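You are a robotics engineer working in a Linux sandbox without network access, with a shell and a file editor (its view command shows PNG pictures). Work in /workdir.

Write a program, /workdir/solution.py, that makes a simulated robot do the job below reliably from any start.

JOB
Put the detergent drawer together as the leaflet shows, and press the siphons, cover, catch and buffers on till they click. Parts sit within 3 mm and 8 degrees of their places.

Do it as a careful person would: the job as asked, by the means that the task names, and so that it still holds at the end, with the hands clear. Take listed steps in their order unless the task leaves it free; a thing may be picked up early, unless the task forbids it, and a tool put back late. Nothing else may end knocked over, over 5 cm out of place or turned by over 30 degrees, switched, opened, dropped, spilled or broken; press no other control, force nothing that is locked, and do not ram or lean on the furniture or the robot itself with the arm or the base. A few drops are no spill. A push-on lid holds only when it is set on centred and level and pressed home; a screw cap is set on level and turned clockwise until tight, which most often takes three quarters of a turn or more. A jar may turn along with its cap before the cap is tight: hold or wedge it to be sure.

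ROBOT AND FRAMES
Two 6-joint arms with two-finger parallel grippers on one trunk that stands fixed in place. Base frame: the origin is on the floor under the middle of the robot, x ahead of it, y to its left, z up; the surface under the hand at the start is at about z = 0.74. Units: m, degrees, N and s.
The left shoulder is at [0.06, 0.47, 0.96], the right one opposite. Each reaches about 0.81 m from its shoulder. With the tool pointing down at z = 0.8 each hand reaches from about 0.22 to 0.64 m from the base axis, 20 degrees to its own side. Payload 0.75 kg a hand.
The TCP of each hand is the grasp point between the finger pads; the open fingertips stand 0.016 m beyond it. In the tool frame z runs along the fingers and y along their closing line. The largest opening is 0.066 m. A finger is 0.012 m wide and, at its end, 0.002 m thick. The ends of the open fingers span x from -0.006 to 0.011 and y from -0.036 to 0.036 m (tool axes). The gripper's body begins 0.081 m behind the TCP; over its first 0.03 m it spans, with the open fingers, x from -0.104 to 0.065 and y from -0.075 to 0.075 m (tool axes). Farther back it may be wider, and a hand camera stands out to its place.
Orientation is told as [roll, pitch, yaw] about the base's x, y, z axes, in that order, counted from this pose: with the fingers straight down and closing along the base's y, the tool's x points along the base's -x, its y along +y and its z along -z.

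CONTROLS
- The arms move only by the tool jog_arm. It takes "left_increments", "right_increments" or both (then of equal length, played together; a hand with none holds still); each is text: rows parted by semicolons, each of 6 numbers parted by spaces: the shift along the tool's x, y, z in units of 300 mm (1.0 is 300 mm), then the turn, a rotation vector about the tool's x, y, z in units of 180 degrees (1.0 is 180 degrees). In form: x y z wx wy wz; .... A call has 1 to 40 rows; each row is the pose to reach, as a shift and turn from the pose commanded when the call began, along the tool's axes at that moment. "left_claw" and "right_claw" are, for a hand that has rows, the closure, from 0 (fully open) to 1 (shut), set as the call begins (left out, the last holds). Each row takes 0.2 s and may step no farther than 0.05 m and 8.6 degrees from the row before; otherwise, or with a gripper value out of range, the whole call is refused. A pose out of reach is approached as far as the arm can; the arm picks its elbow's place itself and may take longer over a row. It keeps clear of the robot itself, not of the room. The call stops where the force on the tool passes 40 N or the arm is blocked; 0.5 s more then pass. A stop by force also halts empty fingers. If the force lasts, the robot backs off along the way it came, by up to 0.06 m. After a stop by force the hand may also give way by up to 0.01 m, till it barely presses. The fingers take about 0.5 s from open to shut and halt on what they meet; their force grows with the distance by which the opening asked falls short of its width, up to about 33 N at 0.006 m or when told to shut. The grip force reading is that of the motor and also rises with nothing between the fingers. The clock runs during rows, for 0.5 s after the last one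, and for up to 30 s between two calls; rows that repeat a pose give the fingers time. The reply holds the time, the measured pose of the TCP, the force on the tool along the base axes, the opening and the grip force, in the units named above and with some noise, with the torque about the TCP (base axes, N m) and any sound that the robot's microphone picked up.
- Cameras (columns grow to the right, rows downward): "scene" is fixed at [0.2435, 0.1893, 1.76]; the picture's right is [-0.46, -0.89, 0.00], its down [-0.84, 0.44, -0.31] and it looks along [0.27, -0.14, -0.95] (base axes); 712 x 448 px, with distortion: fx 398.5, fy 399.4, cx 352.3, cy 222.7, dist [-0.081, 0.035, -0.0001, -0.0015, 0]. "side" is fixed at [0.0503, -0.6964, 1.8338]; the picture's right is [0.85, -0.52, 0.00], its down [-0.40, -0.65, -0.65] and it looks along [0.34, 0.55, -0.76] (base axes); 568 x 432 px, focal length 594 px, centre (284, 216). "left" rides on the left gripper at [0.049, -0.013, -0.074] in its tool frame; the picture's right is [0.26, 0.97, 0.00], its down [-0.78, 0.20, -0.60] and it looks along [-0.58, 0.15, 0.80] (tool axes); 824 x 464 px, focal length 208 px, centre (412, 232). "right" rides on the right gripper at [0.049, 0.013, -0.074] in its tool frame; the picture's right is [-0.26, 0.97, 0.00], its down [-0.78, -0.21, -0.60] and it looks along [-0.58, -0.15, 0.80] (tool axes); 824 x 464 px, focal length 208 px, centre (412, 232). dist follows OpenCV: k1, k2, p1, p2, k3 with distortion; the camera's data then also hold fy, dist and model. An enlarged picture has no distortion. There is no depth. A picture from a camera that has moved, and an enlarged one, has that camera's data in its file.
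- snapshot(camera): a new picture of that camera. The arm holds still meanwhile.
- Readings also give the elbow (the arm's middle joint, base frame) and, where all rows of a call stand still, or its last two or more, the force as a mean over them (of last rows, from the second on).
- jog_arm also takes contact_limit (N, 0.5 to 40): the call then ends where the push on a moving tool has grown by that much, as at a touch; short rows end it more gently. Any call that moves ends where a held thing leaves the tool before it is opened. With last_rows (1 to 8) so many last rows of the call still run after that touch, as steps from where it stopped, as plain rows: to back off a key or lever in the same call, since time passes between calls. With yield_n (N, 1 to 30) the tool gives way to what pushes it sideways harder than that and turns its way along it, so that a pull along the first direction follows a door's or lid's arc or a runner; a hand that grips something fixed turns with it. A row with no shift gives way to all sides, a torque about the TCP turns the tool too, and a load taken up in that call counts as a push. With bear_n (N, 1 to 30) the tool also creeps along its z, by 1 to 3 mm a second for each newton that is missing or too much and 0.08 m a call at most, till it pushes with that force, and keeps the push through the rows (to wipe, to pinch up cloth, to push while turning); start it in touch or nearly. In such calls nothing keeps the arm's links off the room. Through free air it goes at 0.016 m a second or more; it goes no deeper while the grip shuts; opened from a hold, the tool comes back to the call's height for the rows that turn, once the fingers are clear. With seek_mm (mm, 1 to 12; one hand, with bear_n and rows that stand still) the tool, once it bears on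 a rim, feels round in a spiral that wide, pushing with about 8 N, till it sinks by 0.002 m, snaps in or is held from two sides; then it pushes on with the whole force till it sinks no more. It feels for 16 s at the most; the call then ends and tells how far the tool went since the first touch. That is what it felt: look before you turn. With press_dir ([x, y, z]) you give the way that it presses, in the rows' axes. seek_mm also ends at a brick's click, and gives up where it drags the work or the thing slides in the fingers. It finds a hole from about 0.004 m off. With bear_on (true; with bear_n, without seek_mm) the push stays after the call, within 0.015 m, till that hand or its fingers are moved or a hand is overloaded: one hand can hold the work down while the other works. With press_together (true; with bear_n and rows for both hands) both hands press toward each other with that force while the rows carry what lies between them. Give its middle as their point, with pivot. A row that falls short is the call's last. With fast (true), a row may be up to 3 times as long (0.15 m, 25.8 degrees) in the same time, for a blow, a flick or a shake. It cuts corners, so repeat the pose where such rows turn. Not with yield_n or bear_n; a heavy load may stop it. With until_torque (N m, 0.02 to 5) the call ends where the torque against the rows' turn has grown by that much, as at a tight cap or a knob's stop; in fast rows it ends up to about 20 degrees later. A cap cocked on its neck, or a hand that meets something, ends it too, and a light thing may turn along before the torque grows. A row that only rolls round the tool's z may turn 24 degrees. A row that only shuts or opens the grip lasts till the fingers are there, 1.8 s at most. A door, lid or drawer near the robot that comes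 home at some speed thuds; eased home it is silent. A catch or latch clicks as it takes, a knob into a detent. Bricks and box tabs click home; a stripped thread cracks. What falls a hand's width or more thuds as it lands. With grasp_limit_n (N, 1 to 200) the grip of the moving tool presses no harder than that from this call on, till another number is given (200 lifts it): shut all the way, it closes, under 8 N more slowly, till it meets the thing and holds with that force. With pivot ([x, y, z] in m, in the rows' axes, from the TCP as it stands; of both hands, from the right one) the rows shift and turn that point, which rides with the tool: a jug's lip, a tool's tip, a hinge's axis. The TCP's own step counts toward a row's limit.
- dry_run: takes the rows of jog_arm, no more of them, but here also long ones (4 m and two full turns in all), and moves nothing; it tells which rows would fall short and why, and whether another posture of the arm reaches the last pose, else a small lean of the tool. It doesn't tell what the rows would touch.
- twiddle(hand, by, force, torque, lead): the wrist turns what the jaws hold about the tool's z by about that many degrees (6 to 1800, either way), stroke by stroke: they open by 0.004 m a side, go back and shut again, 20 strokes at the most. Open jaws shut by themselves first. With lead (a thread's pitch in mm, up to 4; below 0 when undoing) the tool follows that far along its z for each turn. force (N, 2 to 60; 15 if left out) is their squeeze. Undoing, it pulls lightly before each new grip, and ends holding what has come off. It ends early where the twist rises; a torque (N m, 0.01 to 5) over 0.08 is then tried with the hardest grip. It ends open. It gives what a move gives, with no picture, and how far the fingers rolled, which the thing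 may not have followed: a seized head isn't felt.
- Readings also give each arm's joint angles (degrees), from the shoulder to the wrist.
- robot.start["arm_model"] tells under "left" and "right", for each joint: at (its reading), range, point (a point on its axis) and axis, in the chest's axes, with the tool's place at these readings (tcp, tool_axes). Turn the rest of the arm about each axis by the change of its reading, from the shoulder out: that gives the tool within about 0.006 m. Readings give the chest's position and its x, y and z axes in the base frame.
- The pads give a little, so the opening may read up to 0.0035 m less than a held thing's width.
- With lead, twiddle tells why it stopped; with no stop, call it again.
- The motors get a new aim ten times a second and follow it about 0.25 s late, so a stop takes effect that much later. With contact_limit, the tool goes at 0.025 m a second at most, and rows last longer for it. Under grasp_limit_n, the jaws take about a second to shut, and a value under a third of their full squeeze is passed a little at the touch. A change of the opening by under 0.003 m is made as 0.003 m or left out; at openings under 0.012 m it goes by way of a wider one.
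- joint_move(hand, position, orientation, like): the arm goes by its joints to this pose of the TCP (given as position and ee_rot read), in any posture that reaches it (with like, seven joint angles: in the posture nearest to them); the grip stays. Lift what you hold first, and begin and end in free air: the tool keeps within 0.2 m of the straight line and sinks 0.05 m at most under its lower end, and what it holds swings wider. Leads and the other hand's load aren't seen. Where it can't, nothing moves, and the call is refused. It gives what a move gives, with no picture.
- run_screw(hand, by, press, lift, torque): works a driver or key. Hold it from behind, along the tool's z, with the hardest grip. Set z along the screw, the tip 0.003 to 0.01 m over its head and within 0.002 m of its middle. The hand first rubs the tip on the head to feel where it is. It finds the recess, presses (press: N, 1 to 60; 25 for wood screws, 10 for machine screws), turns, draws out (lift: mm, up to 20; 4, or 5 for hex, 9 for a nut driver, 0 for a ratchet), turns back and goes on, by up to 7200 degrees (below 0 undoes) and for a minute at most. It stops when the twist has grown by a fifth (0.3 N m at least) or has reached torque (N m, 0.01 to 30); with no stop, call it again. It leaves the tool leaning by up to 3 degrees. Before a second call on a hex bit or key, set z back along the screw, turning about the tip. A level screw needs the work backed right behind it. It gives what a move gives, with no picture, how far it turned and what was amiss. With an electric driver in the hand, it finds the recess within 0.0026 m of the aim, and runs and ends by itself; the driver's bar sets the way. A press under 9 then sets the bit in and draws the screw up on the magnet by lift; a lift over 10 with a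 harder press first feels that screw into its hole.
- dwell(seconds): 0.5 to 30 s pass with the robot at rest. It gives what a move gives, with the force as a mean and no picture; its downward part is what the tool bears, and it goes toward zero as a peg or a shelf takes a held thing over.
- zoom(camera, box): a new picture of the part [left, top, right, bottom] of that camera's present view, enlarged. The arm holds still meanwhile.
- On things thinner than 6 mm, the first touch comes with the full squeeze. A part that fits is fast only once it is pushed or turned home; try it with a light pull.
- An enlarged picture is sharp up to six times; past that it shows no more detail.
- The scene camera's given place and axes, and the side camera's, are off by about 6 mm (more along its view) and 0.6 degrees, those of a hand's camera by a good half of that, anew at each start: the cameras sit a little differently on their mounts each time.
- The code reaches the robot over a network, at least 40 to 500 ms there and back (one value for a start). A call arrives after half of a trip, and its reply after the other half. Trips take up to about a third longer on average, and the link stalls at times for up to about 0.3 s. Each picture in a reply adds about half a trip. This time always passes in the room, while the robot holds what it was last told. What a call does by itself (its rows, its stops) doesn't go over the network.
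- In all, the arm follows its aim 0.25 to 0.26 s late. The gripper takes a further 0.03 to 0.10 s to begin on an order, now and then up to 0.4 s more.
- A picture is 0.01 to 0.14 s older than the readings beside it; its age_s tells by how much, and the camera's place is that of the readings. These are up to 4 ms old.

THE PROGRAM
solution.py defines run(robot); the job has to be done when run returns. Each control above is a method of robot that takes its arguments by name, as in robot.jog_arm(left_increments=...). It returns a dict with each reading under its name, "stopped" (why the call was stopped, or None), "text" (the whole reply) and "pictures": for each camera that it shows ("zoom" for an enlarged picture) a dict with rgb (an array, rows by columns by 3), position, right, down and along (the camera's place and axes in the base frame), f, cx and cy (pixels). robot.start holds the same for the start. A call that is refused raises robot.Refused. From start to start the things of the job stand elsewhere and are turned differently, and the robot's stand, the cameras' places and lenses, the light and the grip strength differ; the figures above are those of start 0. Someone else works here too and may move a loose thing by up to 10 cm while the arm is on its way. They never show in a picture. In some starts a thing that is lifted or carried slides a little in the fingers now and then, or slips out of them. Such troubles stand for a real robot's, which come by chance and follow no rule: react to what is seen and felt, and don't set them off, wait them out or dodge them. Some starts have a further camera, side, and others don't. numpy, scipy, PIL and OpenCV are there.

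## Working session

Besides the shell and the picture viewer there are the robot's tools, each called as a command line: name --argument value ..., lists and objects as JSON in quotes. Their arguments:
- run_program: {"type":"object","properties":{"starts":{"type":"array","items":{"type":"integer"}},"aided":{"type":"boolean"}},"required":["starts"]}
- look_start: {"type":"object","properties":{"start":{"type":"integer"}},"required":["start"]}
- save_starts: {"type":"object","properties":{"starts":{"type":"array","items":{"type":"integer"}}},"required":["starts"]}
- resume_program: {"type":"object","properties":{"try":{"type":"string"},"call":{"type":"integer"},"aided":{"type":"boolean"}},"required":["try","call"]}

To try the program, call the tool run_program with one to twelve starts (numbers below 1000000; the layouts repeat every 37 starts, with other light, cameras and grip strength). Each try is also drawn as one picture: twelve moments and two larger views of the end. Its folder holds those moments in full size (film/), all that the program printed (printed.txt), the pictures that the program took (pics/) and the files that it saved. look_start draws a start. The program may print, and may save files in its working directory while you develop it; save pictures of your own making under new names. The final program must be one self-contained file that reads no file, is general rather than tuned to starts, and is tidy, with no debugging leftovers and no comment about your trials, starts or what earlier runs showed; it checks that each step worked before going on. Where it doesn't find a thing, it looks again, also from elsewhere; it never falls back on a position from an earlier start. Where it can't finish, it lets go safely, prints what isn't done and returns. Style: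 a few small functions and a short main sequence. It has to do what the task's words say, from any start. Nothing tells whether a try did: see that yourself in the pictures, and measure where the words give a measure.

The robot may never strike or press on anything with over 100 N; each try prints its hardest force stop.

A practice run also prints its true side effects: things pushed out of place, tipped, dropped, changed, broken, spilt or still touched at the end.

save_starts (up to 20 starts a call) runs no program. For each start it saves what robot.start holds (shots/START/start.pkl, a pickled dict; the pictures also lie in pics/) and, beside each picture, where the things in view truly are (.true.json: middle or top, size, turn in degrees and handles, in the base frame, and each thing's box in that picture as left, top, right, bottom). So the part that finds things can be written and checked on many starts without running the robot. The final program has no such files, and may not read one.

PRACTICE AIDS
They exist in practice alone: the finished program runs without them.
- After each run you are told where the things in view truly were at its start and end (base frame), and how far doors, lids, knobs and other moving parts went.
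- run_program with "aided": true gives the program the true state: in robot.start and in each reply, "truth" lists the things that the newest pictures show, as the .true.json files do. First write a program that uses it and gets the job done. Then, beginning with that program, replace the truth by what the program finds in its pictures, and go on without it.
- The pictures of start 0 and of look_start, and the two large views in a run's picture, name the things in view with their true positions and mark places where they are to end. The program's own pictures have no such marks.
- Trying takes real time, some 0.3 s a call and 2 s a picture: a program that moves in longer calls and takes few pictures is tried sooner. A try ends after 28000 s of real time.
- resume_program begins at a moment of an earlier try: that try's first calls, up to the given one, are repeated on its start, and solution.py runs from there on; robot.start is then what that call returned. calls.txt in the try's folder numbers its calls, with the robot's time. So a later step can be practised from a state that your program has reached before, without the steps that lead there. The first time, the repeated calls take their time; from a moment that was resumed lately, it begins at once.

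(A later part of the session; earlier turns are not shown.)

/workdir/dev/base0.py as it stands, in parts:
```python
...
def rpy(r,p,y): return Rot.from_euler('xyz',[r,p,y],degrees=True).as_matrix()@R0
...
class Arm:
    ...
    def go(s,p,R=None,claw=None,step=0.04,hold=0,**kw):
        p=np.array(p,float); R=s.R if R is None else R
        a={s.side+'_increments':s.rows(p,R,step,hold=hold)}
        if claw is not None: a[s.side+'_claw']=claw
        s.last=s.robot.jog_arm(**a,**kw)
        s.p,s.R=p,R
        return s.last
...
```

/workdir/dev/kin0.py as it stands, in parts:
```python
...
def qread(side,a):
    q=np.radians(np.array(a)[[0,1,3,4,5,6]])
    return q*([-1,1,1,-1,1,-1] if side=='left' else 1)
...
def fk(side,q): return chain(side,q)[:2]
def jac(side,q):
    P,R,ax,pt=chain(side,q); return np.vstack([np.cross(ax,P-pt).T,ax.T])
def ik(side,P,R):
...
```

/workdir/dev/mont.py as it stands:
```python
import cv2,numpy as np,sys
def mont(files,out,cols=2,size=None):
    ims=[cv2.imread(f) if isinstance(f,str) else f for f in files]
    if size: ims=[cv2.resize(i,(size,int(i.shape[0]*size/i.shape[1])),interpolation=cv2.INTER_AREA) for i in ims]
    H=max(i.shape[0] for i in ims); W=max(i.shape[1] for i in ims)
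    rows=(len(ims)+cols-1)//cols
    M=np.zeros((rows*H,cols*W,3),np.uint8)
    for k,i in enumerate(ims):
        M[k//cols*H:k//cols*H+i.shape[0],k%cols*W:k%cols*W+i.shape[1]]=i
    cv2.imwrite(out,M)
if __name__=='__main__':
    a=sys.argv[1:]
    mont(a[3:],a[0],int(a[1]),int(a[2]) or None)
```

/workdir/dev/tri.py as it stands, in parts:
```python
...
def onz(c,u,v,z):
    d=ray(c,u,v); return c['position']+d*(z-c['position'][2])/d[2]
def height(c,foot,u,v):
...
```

View /workdir/v/a.png

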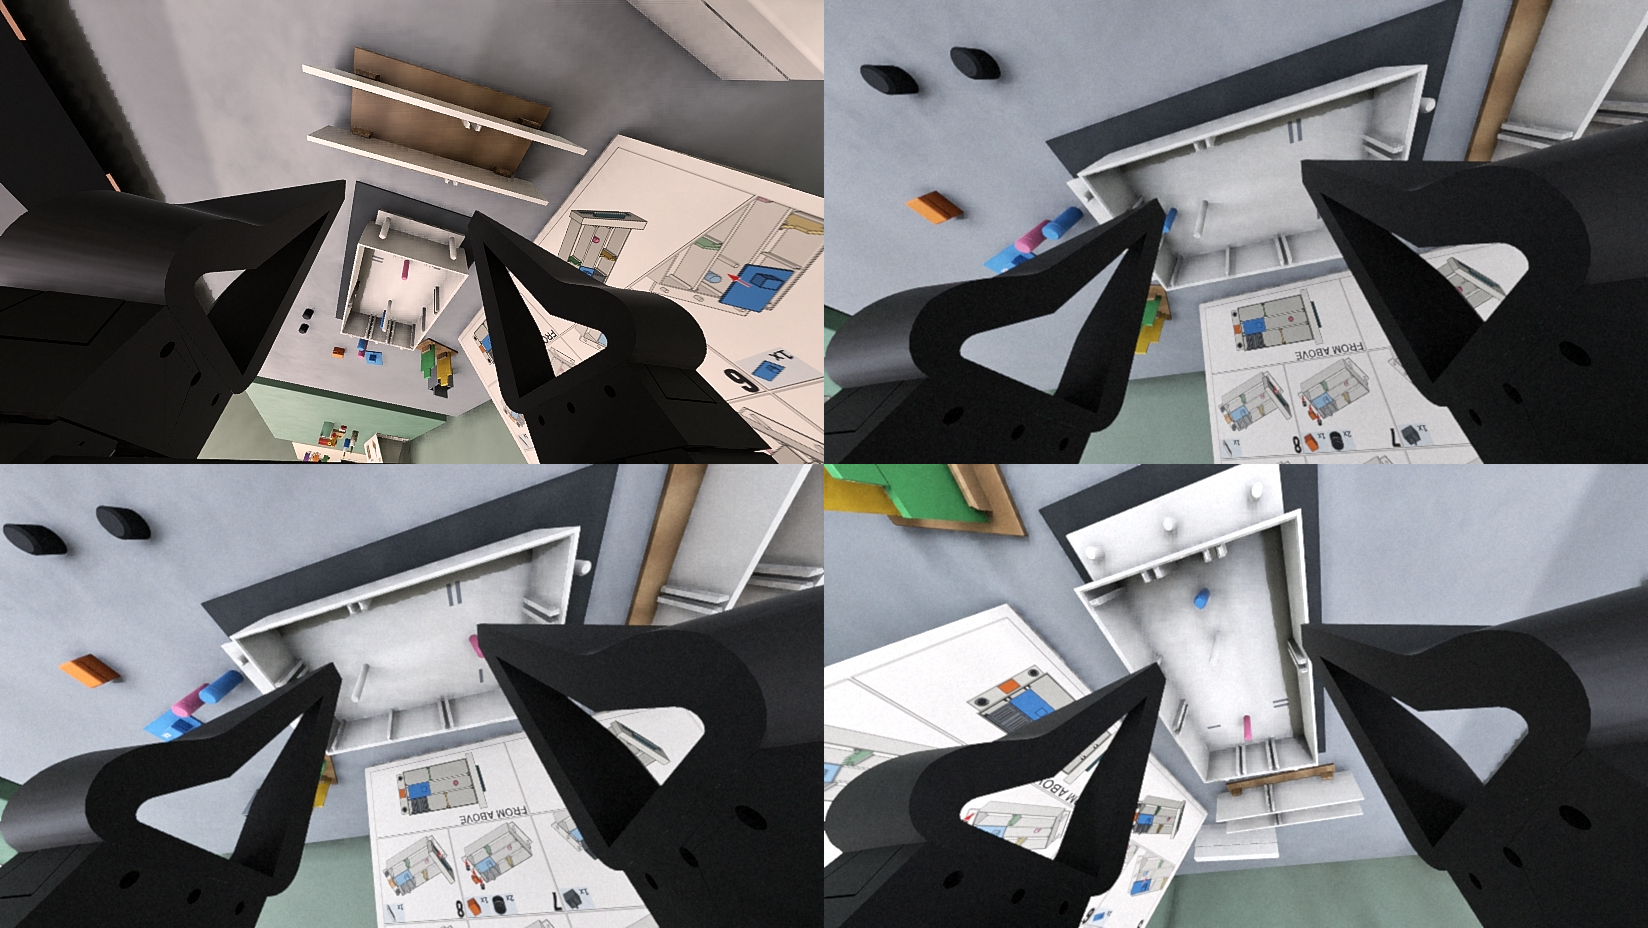

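```bash
cd /workdir; mkdir -p src; cat > src/00_head.py <<'E'
"""Assemble the detergent drawer with two arms.

Known shapes are fitted to the edges in the pictures. The scene camera finds the parts; the hand
cameras calibrate the arms on the drawer, and measure each part in the fingers and over its seat.
Lengths are metres unless a name or a comment says mm; poses are 4 x 4 matrices.
"""
import itertools

import cv2
import numpy as np
from scipy.ndimage import gaussian_filter1d, maximum_filter1d
from scipy.spatial import ConvexHull
from scipy.spatial.transform import Rotation

MM = 0.001
DEG = np.pi / 180
X, Y, Z = np.eye(3)


class Trouble(Exception):
    """A step that did not work."""


# ---------------------------------------------------------------- poses

def rot(vector):
    return Rotation.from_rotvec(vector).as_matrix()


def rotvec(matrix):
    return Rotation.from_matrix(matrix).as_rotvec()


def pose(position=(0, 0, 0), rotation=np.eye(3)):
    T = np.eye(4)
    T[:3, :3], T[:3, 3] = rotation, position
    return T


def inv(T):
    return pose(-T[:3, :3].T @ T[:3, 3], T[:3, :3].T)


def apply(T, points):
    return np.asarray(points) @ T[:3, :3].T + T[:3, 3]


def unit(v):
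    return v / np.maximum(np.linalg.norm(v, axis=-1, keepdims=True), 1e-12)


def nudged(T, step):
    """T shifted by step[:3] and turned about its own origin by step[3:], in the outer axes."""
    return pose(T[:3, 3] + step[:3], rot(step[3:]) @ T[:3, :3])


def shifted(T, shift):
    return pose(T[:3, 3] + shift, T[:3, :3])


def gap(A, B):
    """The step that nudges B onto A."""
    return np.r_[A[:3, 3] - B[:3, 3], rotvec(A[:3, :3] @ B[:3, :3].T)]


def yaw_of(T):
    return np.arctan2(T[1, 0], T[0, 0])

E
cat > src/10_shapes.py <<'E'

# ---------------------------------------------------------------- shapes

class Solid:
    """A convex solid, from its corner points in mm."""

    def __init__(self, corners, colour, sharp=True):
        self.corners = np.asarray(corners, float) * MM
        self.colour, self.sharp = np.array(colour, float), sharp
        hull = ConvexHull(self.corners)
        self.planes = hull.equations[np.unique(hull.equations.round(6), axis=0, return_index=True)[1]]
        face, corner = np.nonzero(hull.neighbors > np.arange(len(hull.neighbors))[:, None])
        sides = np.stack([hull.equations[face, :3], hull.equations[hull.neighbors[face, corner], :3]], 1)
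        ends = np.stack([hull.simplices[face, (corner + 1) % 3], hull.simplices[face, (corner + 2) % 3]], 1)
        bent = (sides[:, 0] * sides[:, 1]).sum(1) < 1 - 1e-6
        self.ends, self.sides = ends[bent], sides[bent]
        self.centre = (self.corners.min(0) + self.corners.max(0)) / 2
        self.radius = np.linalg.norm(self.corners - self.centre, axis=1).max()

    def outline(self, eye):
        """Corner numbers of the silhouette edges and the sharp edges seen from the eye."""
        facing = np.einsum('nk,nsk->ns', eye - self.corners[self.ends[:, 0]], self.sides) > 0
        crease = self.sharp & ((self.sides[:, 0] * self.sides[:, 1]).sum(1) < 0.6)
        return self.ends[(facing[:, 0] != facing[:, 1]) | (facing.all(1) & crease)]

    def hit(self, eye, rays):
        """Numbers of the rays that meet the solid, how far along, and the normals there."""
        to_centre = self.centre - eye
        near = np.nonzero(to_centre @ to_centre - (rays @ to_centre) ** 2 < self.radius ** 2)[0]
        slope = rays[near] @ self.planes[:, :3].T + 1e-12
        reach = -(self.planes[:, :3] @ eye + self.planes[:, 3]) / slope
        enter = np.where(slope < 0, reach, -np.inf)
        first = enter.max(1)
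        met = (first > 0) & (first < np.where(slope > 0, reach, np.inf).min(1))
        return near[met], first[met], self.planes[enter[met].argmax(1), :3]

    def distance(self, points):
        """A lower bound of the points' distances from the solid; negative inside it."""
        return (points @ self.planes[:, :3].T + self.planes[:, 3]).max(1)


def box(xs, ys, zs, colour, fillet=0):
    corners = np.array(list(itertools.product(xs, ys, zs)), float)
    if not fillet:
        return Solid(corners, colour)
    outward = np.sign(corners - corners.mean(0))
    octant = unit(np.array([v for v in itertools.product(range(4), repeat=3) if sum(v) == 3], float))
    return Solid((corners[:, None] + fillet * outward[:, None] * (octant - 1)).reshape(-1, 3), colour, False)


def lathe(x, y, profile, colour, sharp=True):
    """An upright round solid, from (radius, height) pairs."""
    turns = np.arange(32) * np.pi / 16
    return Solid([(x + r * np.cos(a), y + r * np.sin(a), z) for r, z in profile for a in turns], colour, sharp)

E
cat > src/20_vision.py <<'E'

# ---------------------------------------------------------------- fitting shapes to pictures

class View:
    """A picture without distortion, and the pose of its camera (x right, y down, z along)."""

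    def __init__(self, picture):
        self.f, self.centre = picture['f'], np.array([picture['cx'], picture['cy']]) - 0.5
        left, _, right = np.linalg.svd(np.c_[picture['right'], picture['down'], picture['along']])
        self.pose = pose(picture['position'], left @ right)
        self.rgb = np.ascontiguousarray(picture['rgb'], np.float32)
        self.size = np.array(self.rgb.shape[1::-1])
        self.smooth = cv2.GaussianBlur(self.rgb, (0, 0), 0.7)

    def project(self, points):
        local = apply(inv(self.pose), points)
        return self.centre + self.f * local[..., :2] / np.maximum(local[..., 2:], 1e-3)

    def rays(self, pixels):
        flat = (np.asarray(pixels, float) - self.centre) / self.f
        return unit(flat @ self.pose[:3, :2].T + self.pose[:3, 2])

    def on_level(self, pixels, height):
        rays = self.rays(pixels)
        return self.pose[:3, 3] + rays * (height - self.pose[2, 3]) / rays[..., 2:]

    def inside(self, pixels, border=0):
        return ((pixels >= border) & (pixels <= self.size - 1 - border)).all(-1)

    def colours(self, pixels):
        grid = pixels.astype(np.float32)
        return cv2.remap(self.smooth, grid[..., 0], grid[..., 1], cv2.INTER_CUBIC, borderMode=cv2.BORDER_REPLICATE)


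def cast(things, eye, rays):
    """Depth, plain colour and normal of what the rays meet first among the (solids, pose) pairs."""
    depth = np.full(len(rays), 9.0)
    colour, normal = np.tile(np.array(GREY, float), (len(rays), 1)), np.tile(Z, (len(rays), 1))
    for solids, T in things:
        local_eye, local_rays = apply(inv(T), eye), rays @ T[:3, :3]
        for solid in solids:
            which, reach, normals = solid.hit(local_eye, local_rays)
            nearer = reach < depth[which]
            which = which[nearer]
            depth[which], colour[which], normal[which] = reach[nearer], solid.colour, normals[nearer] @ T[:3, :3].T
    return depth, colour, normal


def edge_points(view, solids, T, spacing):
    """Points along the edges that face the camera, their directions, and each one's share of a pixel spacing."""
    eye = apply(inv(T), view.pose[:3, 3])
    ends = np.concatenate([solid.corners[solid.outline(eye)] for solid in solids])
    lengths = np.linalg.norm(ends[:, 1] - ends[:, 0], axis=1)
    counts = np.ceil(lengths / (0.25 * MM)).astype(int)
    edge = np.repeat(np.arange(len(ends)), counts)
    along = (np.arange(len(edge)) - np.repeat(np.cumsum(counts) - counts, counts) + 0.5) / counts[edge]
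    steps = ((ends[:, 1] - ends[:, 0]) / counts[:, None])[edge]
    points = ends[edge, 0] + steps * (along * counts[edge])[:, None]
    pixels = view.project(apply(T, points))
    runs = view.project(apply(T, points + steps)) - pixels
    seen = view.inside(pixels, 3) & (apply(inv(view.pose) @ T, points)[:, 2] > 0.01)
    walked = np.cumsum(np.linalg.norm(runs, axis=1) * seen) // spacing
    pick = np.nonzero(np.diff(walked, prepend=0))[0]
    return points[pick], pixels[pick], unit(runs[pick])


class Edges:
    """The visible edges of a shape in a view, with how well the picture matches across each of them."""

    def __init__(self, view, solids, T, others, veil, reach, spacing):
        self.view, self.reach = view, reach
        local, pixels, runs = edge_points(view, solids, T, spacing)
        across = runs[:, ::-1] * [1, -1]
        eye = view.pose[:3, 3]
        rays = view.rays(np.concatenate([pixels + 0.8 * across, pixels - 0.8 * across]))
        depth, colour, normal = (np.stack(np.split(a, 2)) for a in cast([(solids, T)] + others, eye, rays))
        distance = np.linalg.norm(apply(T, local) - eye, axis=1)
        shade = colour * (0.8 + 0.2 * normal[..., 2:])
        contrast = shade[0] - shade[1]
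        step = np.abs(depth[0] - depth[1]) > 0.002 + 12 * distance / view.f
        differ = step | (np.abs(colour[0] - colour[1]).sum(1) > 0) | ((normal[0] * normal[1]).sum(1) < 0.8)
        keep = differ & (depth.min(0) > distance - 0.001 - 4 * distance / view.f)
        keep &= cast(veil, eye, view.rays(pixels))[0] > distance
        self.local, self.pixels, self.across, self.runs = local[keep], pixels[keep], across[keep], runs[keep]
        self.contrast = contrast[keep]
        self.count = keep.sum()
        if self.count:
            self.measure()

    def measure(self):
        offsets = np.arange(-2 * self.reach - 1, 2 * self.reach + 2) / 2
        line = self.pixels[:, None] + offsets[:, None] * self.across[:, None]
        profile = sum(self.view.colours(line + k * self.runs[:, None]) for k in (-1.5, 0, 1.5)) / 3
        slope = profile[:, 2:] - profile[:, :-2]
        slope /= np.sqrt(profile[:, 1:-1].mean(2, keepdims=True) / 128 + 0.1)
        size = np.linalg.norm(self.contrast, axis=1)
        signed = np.maximum(np.einsum('nsk,nk->ns', slope, unit(self.contrast)), 0)
        unsigned = np.abs(slope.sum(2)) / 3 ** 0.5
        self.plain = size > 120
        self.strength = np.where((size > 40)[:, None], np.maximum(signed, 0.25 * unsigned * ~self.plain[:, None]),
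                                 0.6 * unsigned)
        peak = (self.strength >= maximum_filter1d(self.strength, 5, axis=1)) & self.view.inside(line[:, 1:-1], 1)
        peak[:, [0, -1]] = False
        half = np.clip(0.12 * size, 7, 20)[:, None]
        self.merit = peak * self.strength ** 2 / (self.strength ** 2 + half ** 2)
        before, after = np.roll(self.strength, 1, 1), np.roll(self.strength, -1, 1)
        self.places = offsets[1:-1] + 0.25 * (before - after) / np.minimum(before - 2 * self.strength + after, -1e-6)

    def moves(self, T):
        """How far each edge point moves across its edge, in pixels, per nudge of the shape."""
        arms = self.local @ T[:3, :3].T
        local = apply(inv(self.view.pose), arms + T[:3, 3])
        lean = -(self.across * local[:, :2]).sum(1) / local[:, 2]
        pull = self.view.f / local[:, 2:] * np.c_[self.across, lean] @ self.view.pose[:3, :3].T
        return np.c_[pull, np.cross(arms, pull)]

    def offsets(self, T):
        return ((self.view.project(apply(T, self.local)) - self.pixels) * self.across).sum(1)

    def matches(self, T, width):
        """For each edge point, the way to its likeliest edge in the picture and the trust in that edge."""
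        ways = self.places - self.offsets(T)[:, None]
        trust = self.merit * np.exp(-0.5 * np.minimum((ways / width) ** 2, 50))
        best = np.arange(self.count), trust.argmax(1)
        return ways[best], trust[best]


def search(edges, T, spread, rng):
    """The best nudge within the spread (6 x n), by sampling ever more narrowly."""
    moves = np.concatenate([e.moves(T) for e in edges]) @ spread
    merit = np.concatenate([e.merit for e in edges])
    rows = np.arange(len(merit))
    middle = merit.shape[1] // 2
    draws = rng.normal(size=(1500, spread.shape[1]))
    draws[0] = 0
    blur = np.median(np.linalg.norm(moves, axis=1)) / 2.5
    metric = moves.T @ moves / len(moves)
    while True:
        blur = max(blur, 0.8)
        table = np.minimum(gaussian_filter1d(merit, 2 * blur, axis=1, mode='constant') * 5 * blur, 1)
        table[:, [0, -1]] = table.mean()
        slots = np.clip(np.rint(2 * draws @ moves.T).astype(int) + middle, 0, 2 * middle)
        score = table[rows, slots].mean(1) - 0.004 * (draws ** 2).sum(1)
        best = draws[np.argsort(-score)[:30]]
        if blur == 0.8:
            return spread @ best[0]
        jitter = np.linalg.cholesky(np.linalg.inv(metric * len(metric) / blur ** 2 + 6 * np.eye(len(metric))))
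        draws = np.r_[best, np.repeat(best, 20, 0) + rng.normal(size=(600, len(metric))) @ jitter.T]
        blur *= 0.75


class Fit:
    """The pose at which a shape matches the views, starting from a guess with a spread (6 x n).

    others are (solids, pose) pairs that hide the shape or lie behind it; veil are those that only hide it.
    score is the share of the clear edges that were found; information is that of the pictures alone.
    """

    def __init__(self, views, solids, guess, spread, others=(), veil=(), spacing=5, wide=True):
        self.pose, self.score, self.count, self.information = guess, 0, 0, np.zeros((6, 6))
        self.views, self.solids, self.others, self.veil = views, solids, list(others), list(veil)
        rng = np.random.default_rng(0)
        for narrowing in (1, 0.35)[:2 * wide]:
            edges = self.edges(2 * spacing, 4)
            if edges:
                sizes = np.concatenate([np.linalg.norm(e.moves(self.pose) @ spread, axis=1) for e in edges])
                edges = self.edges(2 * spacing, int(np.clip(3 * narrowing * np.quantile(sizes, 0.8), 5, 70)))
                self.pose = nudged(self.pose, search(edges, self.pose, spread * narrowing, rng))
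        for widths in ((2.5, 2, 1.5, 1.5), (1.5, 1, 1, 1)):
            self.last = self.edges(spacing, 6)
            for width in widths if self.last else ():
                self.refine(guess, spread, width)

    def edges(self, spacing, reach):
        found = [Edges(v, self.solids, self.pose, self.others, self.veil, reach, spacing) for v in self.views]
        return [e for e in found if e.count > 3]

    def refine(self, guess, spread, width):
        moves = np.concatenate([e.moves(self.pose) for e in self.last])
        ways, trust = map(np.concatenate, zip(*[e.matches(self.pose, width) for e in self.last]))
        weight = np.where(np.concatenate([e.plain for e in self.last]), 1, 0.4)
        self.score, self.count = trust @ weight / weight.sum(), trust @ weight
        weight = weight * trust / (1 + self.count / 40) / 0.5 ** 2
        self.information = moves.T @ (moves * weight[:, None])
        pull = moves.T @ (weight * ways) + self.information @ gap(self.pose, guess)
        amounts = np.linalg.solve(spread.T @ self.information @ spread + np.eye(spread.shape[1]), spread.T @ pull)
        self.pose = nudged(guess, spread @ amounts)

E
cat > dev/dims0.py <<'E'
GREY, WHITE, DARK, BLACK = (140, 143, 146), (228, 228, 224), (48, 50, 53), (28, 28, 28)
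PINK, BLUE, GREEN, YELLOW, ORANGE = (225, 100, 155), (65, 145, 220), (80, 185, 105), (220, 190, 50), (245, 140, 50)
STEEL, TEAL, WOOD = (105, 110, 116), (25, 70, 72), (150, 112, 72)
DD=dict(L=115,W=70,H=50,t=3,fl=3,ffx=137,ffw=60,fft=3,shx=142,shw=64,shz=34,sht=4,matx0=165,matx1=165,matw=95,
  dy=23,gap=5.2,rt=3,rd=5,rh=47,rc=3,gx=15,sx0=50,sx1=109,srh=47,srd=5,pinkx=-60,bluex=86,pr=4.5,ph=33,pc=2,pcr=3,wx=50,wr=3.5,wh=58,
  pegx=130,pegy=48,pegr=3.5,pegh=45,pinx=127,piny=47,pinr=4,pinh=36,m1x=-65,m2x=-53,m3x=-46,my0=35,my1=53,mw=2)
def drawer(d):
    class o: pass
    o.__dict__
    for k,v in d.items(): setattr(o,k,v)
    L,W,H,t=o.L,o.W,o.H,o.t
    S=[box((-o.matx0,o.matx1),(-o.matw,o.matw),(-3,0),DARK),box((-L,L),(-W,W),(0,o.fl),WHITE),box((-o.ffx,-L+1),(-o.ffw,o.ffw),(0,o.fft),WHITE),
       box((L-1,o.shx),(-o.shw,o.shw),(o.shz-o.sht,o.shz),WHITE)]
    for s in (-1,1):
        S+=[box((-L,L),(s*W,s*(W-t)),(0,H),WHITE),box((s*L,s*(L-t)),(-W,W),(0,H),WHITE)]
        for a in (-1,1):
            for b in (-1,1):
                S.append(box((s*(L-t),s*(L-t-o.rd)),(a*o.dy+b*o.gap/2,a*o.dy+b*(o.gap/2+o.rt)),(o.fl,o.rh),WHITE))
            S.append(box((-s*o.gx+a*o.gap/2,-s*o.gx+a*(o.gap/2+o.rt)),(s*(W-t),s*(W-t-o.rd)),(o.fl,o.rh),WHITE))
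        S.append(lathe(-o.pinx,s*o.piny,[(o.pinr,o.fft),(o.pinr,o.pinh-o.pc),(o.pinr-1.5,o.pinh)],WHITE))
    for x in (o.sx0,o.sx1): S.append(box((x-o.rt/2,x+o.rt/2),(W-t,W-t-o.srd),(o.fl,o.srh),WHITE))
    for x,c in ((o.pinkx,PINK),(o.bluex,BLUE)): S.append(lathe(x,0,[(o.pr,o.fl),(o.pr,o.ph-o.pc),(o.pcr,o.ph)],c))
    S.append(lathe(o.wx,0,[(o.wr,o.fl),(o.wr,o.wh-o.pc),(o.wr-1.5,o.wh)],WHITE))
    for y in (-o.pegy,0,o.pegy): S.append(lathe(o.pegx,y,[(o.pegr,o.shz),(o.pegr,o.pegh-o.pc),(o.pegr-1.5,o.pegh)],WHITE))
    for x,s in ((o.m1x,1),(o.m2x,-1),(o.m3x,-1)): S.append(box((x-o.mw,x+o.mw),(s*o.my0,s*o.my1),(o.fl,o.fl+0.1),(100,105,112)))
    return S
E
cat > dev/vt.py <<'E'
import glob,pickle,sys,time
for f in ['src/00_head.py','src/10_shapes.py','src/20_vision.py','dev/dims0.py']: exec(open('/workdir/'+f).read())
sys.path.insert(0,'/workdir/dev')
from mont import mont
np.set_printoptions(precision=2,suppress=True,linewidth=200)
def overlay(view,solids,T,others=(),veil=(),k=1,spacing=3,crop=None,dots=True):
    im=cv2.resize(view.rgb.astype(np.uint8)[:,:,::-1],None,fx=k,fy=k,interpolation=cv2.INTER_CUBIC)
    e=Edges(view,solids,T,list(others),list(veil),4,spacing)
    if e.count:
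        w,t=e.matches(T,1.0)
        for p,tt in zip(e.pixels,t):
            q=(p+0.5)*k-0.5
            cv2.circle(im,(int(q[0]*16),int(q[1]*16)),10,(0,200,0) if tt>0.3 else (0,0,255),-1,cv2.LINE_AA,4)
    if crop is not None: im=im[crop[1]*k:crop[3]*k,crop[0]*k:crop[2]*k]
    return im
def DP(y): return pose([0.55,y,0.743],rot(-90*DEG*Z))
E
cat > dev/t1.py <<'E'
exec(open('dev/vt.py').read())
ims=[]
S=drawer(DD)
for run,y in (('006_start5',0.02),('006_start14',-0.08)):
    o=pickle.load(open(f'runs/{run}/out.pkl','rb'))
    for cam in ('scene','side'):
        V=[View(o[f'{cam}_detergent_drawer_{j}']) for j in (0,1)]
        t=time.time()
        f=Fit(V,S,DP(y),np.diag([.01,.01,.008,.01,.01,.01]))
        print(run,cam,gap(f.pose,DP(y))*1000,f.score,f.count,time.time()-t)
        if run=='006_start5': ims+=[overlay(v,S,f.pose) for v in V]
mont(ims,'v/a.png',2)
E
python3 dev/t1.py
```

```text
006_start5 scene [ -2.29  -6.22   2.6  -10.02   2.27  -1.09] 0.5478898780008493 896.6765743361899 0.7284250259399414
006_start5 side [ 4.02 -4.67  2.88 12.41 -4.85  1.56] 0.5146915853079205 862.1084053907667 0.723059892654419
006_start14 scene [-15.95   2.92   3.15  -0.54   9.65   1.52] 0.6194583940488438 762.5532830741267 0.657048225402832
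006_start14 side [-2.61 -4.5  -1.67 -0.95 -2.91 -6.04] 0.19416765168684552 300.2220230382005 0.803229570388794
```

View /workdir/v/a.png

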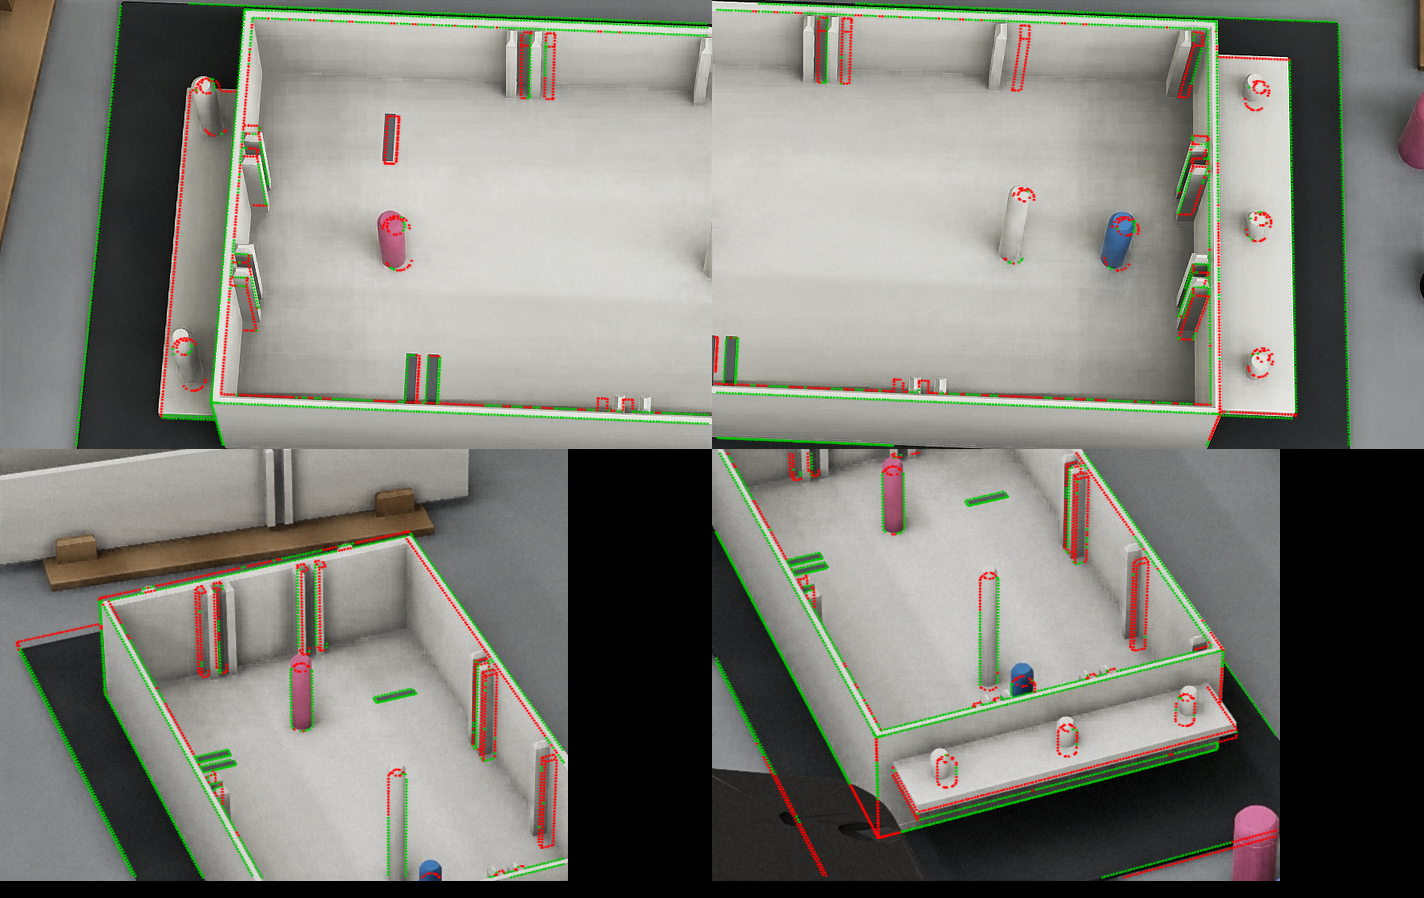

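```bash
cd /workdir; sed -i 's/keep = differ \& (depth.min(0) > distance - 0.001 - 4 \* distance \/ view.f)/keep = differ \& (depth.max(0) > distance - 0.0005 - 2 * distance \/ view.f)/' src/20_vision.py
cat dev/base0.py dev/kin0.py > solution.py; cat >> solution.py <<'E'
def tilt(az,t,yaw):
    a=np.radians(az); return Rot.from_rotvec(np.radians(t)*np.array([np.sin(a),-np.cos(a),0])).as_matrix()@rpy(0,0,yaw)
def run(robot):
    R=Arm(robot,'right'); log=[]; s='right'
    def rec(tag):
        r=R.last; log.append(dict(tag=tag,cmd=(R.p.copy(),R.R.copy()),r={k:v for k,v in r.items() if k not in('pictures','truth')}))
        if r['stopped']: print(tag,r['stopped'])
    P0=np.array([0.55,-0.12,0.87]); Q=tilt(35,30,35)
    R.go(P0,Q,claw=1); q0=ik(s,P0,Q)
    for j,f in ((0,0.3),(1,1.1),(2,0.7),(4,0.3)):
        R.go(*fk(s,q0-np.radians(np.eye(6)[j]*2)))
        for k in range(16):
            R.go(*fk(s,q0+np.radians(np.eye(6)[j]*0.025*k))); rec('j%d'%j)
    # press on the table
    for P0,Q in ((np.array([0.62,-0.52,0.80]),tilt(0,30,0)),(np.array([0.35,-0.52,0.80]),tilt(0,0,0))):
        R.go(P0+[0,0,0.1],Q); R.go(P0,Q)
        for z in (0.77,0.76,0.75,0.745,0.74,0.73,0.72,0.71,0.70,0.69,0.70,0.72,0.74,0.76,0.8):
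            R.go([P0[0],P0[1],z],Q,hold=2); rec('press')
            if R.last['stopped']: break
        R.go(P0+[0,0,0.1],Q)
    # push the drawer's near wall
    Q=tilt(35,20,0); R.go([0.45,-0.15,0.9],Q); R.go([0.45,-0.15,0.785],Q,hold=2)
    for x in (0.47,0.48,0.49,0.495,0.5,0.505,0.47):
        R.go([x,-0.15,0.785],Q,hold=2); rec('push')
        if R.last['stopped']: break
    R.go([0.45,-0.15,0.9],Q)
    pickle.dump(log,open('out.pkl','wb'))
E
```

```text
(no output)
```

run_program --starts '[1]' --aided true

```text
start 1: the program ran to its end; ended at 101 s after 96 calls; force stops 2, the hardest at 44 N; side effects: none; picture: runs/009_start1/film.png
truly, at the start (base frame, m): long divider middle [0.529, 0.188, 0.768], turned 3.0 degrees; long divider middle [0.532, 0.14, 0.768], turned 3.0 degrees; liquid gate middle [0.675, -0.268, 0.776], turned -110.0 degrees; prewash baffle middle [0.72, -0.285, 0.776], turned -110.0 degrees; powder sieve middle [0.75, -0.383, 0.771], turned -96.0 degrees; drawer front middle [0.652, 0.301, 0.77], turned -97.0 degrees; blue siphon middle [0.526, -0.273, 0.76], turned -96.0 degrees; pink siphon middle [0.532, -0.314, 0.76], turned -59.0 degrees; softener cover middle [0.571, -0.405, 0.749], turned -76.0 degrees; rubber buffer middle [0.399, -0.246, 0.748], turned -63.0 degrees; rubber buffer middle [0.389, -0.316, 0.748], turned -121.0 degrees; release catch middle [0.478, -0.402, 0.749], turned -88.0 degrees; detergent drawer middle [0.55, -0.082, 0.773], turned -90.0 degrees; divider holder middle [0.531, 0.166, 0.748], turned -87.0 degrees; gate holder middle [0.697, -0.276, 0.748], turned -110.0 degrees
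truly, at the end (base frame, m): long divider middle [0.529, 0.188, 0.768], turned 3.0 degrees; long divider middle [0.532, 0.14, 0.768], turned 3.0 degrees; liquid gate middle [0.675, -0.268, 0.776], turned -110.0 degrees; prewash baffle middle [0.72, -0.285, 0.776], turned -110.0 degrees; powder sieve middle [0.75, -0.383, 0.771], turned -96.0 degrees; drawer front middle [0.652, 0.301, 0.77], turned -97.0 degrees; blue siphon middle [0.526, -0.273, 0.76], turned -96.0 degrees; pink siphon middle [0.532, -0.314, 0.76], turned -59.0 degrees; softener cover middle [0.571, -0.405, 0.749], turned -76.0 degrees; rubber buffer middle [0.399, -0.246, 0.748], turned -63.0 degrees; rubber buffer middle [0.389, -0.316, 0.748], turned -121.0 degrees; release catch middle [0.478, -0.402, 0.749], turned -88.0 degrees; detergent drawer middle [0.541, -0.084, 0.773], turned -93.0 degrees; gate holder middle [0.697, -0.276, 0.748], turned -110.0 degrees; divider holder middle [0.531, 0.166, 0.748], turned -87.0 degrees; leaflet middle [0.799, 0.014, 0.873], turned -86.0 degrees
press stopped in row 3 (right hand): the force on the tool passed its limit at 40 N (the readings are from after the stop); the commanded pose is now the measured one
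press stopped in row 3 (right hand): the force on the tool passed its limit at 44 N (the readings are from after the stop); the commanded pose is now the measured one
```

```bash
cd /workdir; python3 -c "
import sys; sys.path.insert(0,'dev')
from kin0 import *; from base0 import rpy
import pickle
np.set_printoptions(precision=2,suppress=True,linewidth=200)
s='right'
L=pickle.load(open('runs/009_start1/out.pkl','rb'))
for j in (0,1,2,4):
    P=np.array([e['r'][s+'_position'] for e in L if e['tag']=='j%d'%j]); print(j,np.linalg.norm(P-P[0],axis=1)*1000)
for e in L:
    if e['tag'][0]=='j': continue
    r=e['r']; Pm=np.array(r[s+'_position']); Rm=rpy(*r[s+'_ee_rot']); qc=ik(s,*e['cmd']); qi=ik(s,Pm,Rm); q=qread(s,r[s+'_joint angles'])
    tau=jac(s,q).T@np.r_[r[s+'_force'],r[s+'_ft_torque']]
    print(e['tag'],e['cmd'][0][[0,2]]*1000,Pm*1000,np.degrees(qi-qc)[[0,1,2,4]],tau[[0,1,2,4]],r[s+'_force'])
"

```

```text
0 [0.   0.   0.28 0.3  0.36 0.5  0.81 0.81 0.68 0.67 0.64 0.77 1.57 1.32 1.92 1.97]
1 [0.   0.75 3.55 3.77 3.69 3.83 3.92 3.62 3.78 3.86 3.8  4.17 4.39 4.43 4.62 4.66]
2 [0.   1.81 2.05 2.18 2.44 2.79 3.   4.07 4.23 4.55 4.63 4.71 4.81 4.81 4.94 6.1 ]
4 [0.   0.1  0.1  0.1  2.13 1.97 1.83 1.77 1.63 1.54 1.66 1.66 1.66 1.69 1.69 2.66]
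press [620. 770.] [ 619.5 -518.5  772.9] [ 0.01 -0.42  0.09  0.52] [ 0.37 -2.59 -2.06 -0.57] [2.6, 0.3, 4.2]
press [620. 760.] [ 618.1 -518.4  760.4] [-0.   -0.22  0.14  0.68] [ 0.04 -1.89 -0.22  0.28] [-2.7, 0.0, 4.8]
press [620. 750.] [ 618.7 -518.3  757.4] [ 0.01 -1.11  0.29  1.22] [-0.14 -5.32  1.92  1.84] [-17.4, 1.1, 16.6]
press [620. 745.] [ 619.6 -518.4  757.2] [-0.01 -1.71  0.48  1.23] [ 0.2  -9.02  1.06  1.88] [-21.7, 2.1, 24.9]
press [620. 740.] [ 621.4 -514.5  757.6] [ 0.42 -2.32  0.55  1.36] [0.18 0.1  0.79 0.36] [-2.8, 0.7, 0.7]
press [350. 770.] [ 355.6 -518.8  789.2] [ 0.03 -3.62 -0.19  2.19] [ 0.05 -1.49 -1.72 -0.33] [2.7, -0.5, 4.2]
press [350. 760.] [ 355.7 -518.7  779.7] [ 0.05 -3.78 -0.08  2.23] [-0.11 -1.39 -1.33 -0.16] [1.8, -0.9, 4.3]
press [350. 750.] [ 355.1 -518.8  769.2] [ 0.01 -3.82  0.19  2.  ] [ 0.01 -1.52 -1.41 -0.19] [2.0, -0.5, 4.6]
press [350. 745.] [ 355.  -518.6  763.7] [ 0.04 -3.76  0.29  1.85] [-0.19 -1.4  -1.12 -0.09] [1.3, -1.2, 4.5]
press [350. 740.] [ 354.7 -518.   757.8] [ 0.16 -3.62  0.37  1.72] [ 0.02 -0.97 -0.33  0.21] [-0.1, -0.3, 4.0]
press [350. 730.] [ 354.5 -518.   756.6] [ 0.22 -5.43  0.61  3.28] [ 0.33 -1.38  0.4   0.55] [-2.6, 1.8, 6.6]
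push [470. 785.] [ 471.2 -155.1  815. ] [ 0.1  -4.15  0.93  2.44] [0.01 0.1  3.2  1.73] [-9.0, -7.1, 2.6]
push [480. 785.] [ 481.2 -153.8  814.6] [ 0.14 -3.96  0.82  2.25] [0.36 0.49 3.39 1.77] [-9.6, -6.4, 1.8]
push [490. 785.] [ 491.1 -153.9  813.3] [ 0.14 -3.75  0.79  2.17] [0.   0.41 3.59 1.97] [-10.1, -7.5, 2.3]
push [495. 785.] [ 496.9 -153.2  814.3] [ 0.14 -3.72  0.6   2.18] [0.28 0.64 3.56 1.88] [-10.1, -6.8, 1.6]
push [500. 785.] [ 502.  -152.9  814. ] [ 0.14 -3.63  0.55  2.12] [-0.1   0.67  3.29  1.78] [-8.8, -6.7, 1.4]
push [505. 785.] [ 507.2 -152.4  814.6] [ 0.19 -3.54  0.26  2.45] [0.06 0.75 3.55 1.91] [-9.8, -7.0, 1.4]
push [470. 785.] [ 477.6 -157.2  805.6] [-0.63 -2.36 -0.32  2.28] [-0.48 -0.31 -4.12 -2.25] [11.9, 8.0, -3.3]
```

```bash
cd /workdir
python3 -c "
import sys; sys.path.insert(0,'dev')
from kin0 import *; from base0 import rpy
import pickle
np.set_printoptions(precision=2,suppress=True,linewidth=250)
s='right'
L=pickle.load(open('runs/009_start1/out.pkl','rb'))
for j in (0,1,2,4):
    E=[e for e in L if e['tag']=='j%d'%j]
    P=np.array([e['r'][s+'_position'] for e in E]); qc=ik(s,*E[0]['cmd']); J=jac(s,qc)
    print('joint',j); 
    d=(P-E[0]['cmd'][0])*1000; a=qc[0]
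    print(' rad',d@[np.cos(a),np.sin(a),0]); print(' tan',d@[-np.sin(a),np.cos(a),0]); print(' z  ',d[:,2])
    Q=np.array([np.degrees(qread(s,e['r'][s+'_joint angles'])-qc) for e in E])
    if j in(1,4):
        for i in (1,2,4): print('  q',i,Q[:,i])
"

```

```text
joint 0
 rad [ 0.22  0.22  0.27  0.19  0.11  0.05 -0.09 -0.09 -0.03  0.05  0.12  0.04 -0.04  0.4   0.45  0.45]
 tan [1.69 1.69 1.41 1.46 1.52 1.44 1.42 1.42 1.5  1.44 1.88 1.94 2.86 2.79 3.37 3.37]
 z   [ 0.3  0.3  0.3  0.1  0.  -0.1 -0.4 -0.4 -0.3 -0.3 -0.3 -0.4 -0.7 -0.4 -0.6 -0.7]
joint 1
 rad [ 1.77  1.8   0.13 -0.07  0.07  0.01 -0.07  0.43  0.43  0.35  0.57  0.55  0.41  0.46  0.19  0.24]
 tan [ 1.44  0.8  -0.34 -0.44 -0.42 -0.5  -0.44 -0.43 -0.43 -0.37 -0.41 -0.27 -0.29 -0.21 -0.26 -0.17]
 z   [ 2.5  2.1 -0.1 -0.2 -0.2 -0.3 -0.4 -0.3 -0.5 -0.6 -0.6 -1.1 -1.3 -1.4 -1.5 -1.6]
  q 1 [0.06 0.16 0.26 0.26 0.26 0.26 0.26 0.26 0.36 0.36 0.36 0.36 0.36 0.36 0.36 0.36]
  q 2 [-0.49 -0.49 -0.49 -0.59 -0.59 -0.59 -0.59 -0.59 -0.59 -0.59 -0.49 -0.49 -0.49 -0.49 -0.39 -0.39]
  q 4 [0.12 0.12 0.62 0.72 0.72 0.72 0.72 0.52 0.52 0.52 0.42 0.42 0.42 0.32 0.32 0.22]
joint 2
 rad [ 2.07  0.93  0.79  0.71  0.55  0.25  0.16 -0.31 -0.45 -0.7  -0.7  -0.7  -0.72 -0.72 -0.8  -1.42]
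 tan [0.48 0.44 0.42 0.48 0.59 0.69 0.74 0.59 0.57 0.75 0.75 0.75 0.88 0.88 0.94 0.77]
 z   [ 0.9 -0.5 -0.7 -0.8 -1.  -1.2 -1.4 -2.4 -2.5 -2.7 -2.8 -2.9 -3.  -3.  -3.1 -4.1]
joint 4
 rad [-0.07 -0.07 -0.07 -0.07 -1.85 -1.71 -1.65 -1.57 -1.43 -1.37 -1.53 -1.53 -1.53 -1.53 -1.53 -2.39]
 tan [1.28 1.28 1.28 1.28 0.34 0.36 0.44 0.39 0.41 0.49 0.61 0.61 0.61 0.61 0.61 0.61]
 z   [-3.  -2.9 -2.9 -2.9 -3.7 -3.6 -3.4 -3.3 -3.2 -3.2 -3.4 -3.4 -3.4 -3.5 -3.5 -4.1]
  q 1 [0.46 0.46 0.46 0.46 0.46 0.46 0.46 0.46 0.46 0.46 0.46 0.46 0.46 0.46 0.46 0.46]
  q 2 [-0.19 -0.19 -0.19 -0.29 -0.29 -0.29 -0.39 -0.39 -0.39 -0.39 -0.49 -0.49 -0.49 -0.39 -0.39 -0.49]
  q 4 [0.12 0.12 0.12 0.12 0.82 0.82 0.92 0.92 0.92 0.92 0.92 0.92 0.92 0.92 0.92 1.22]
```

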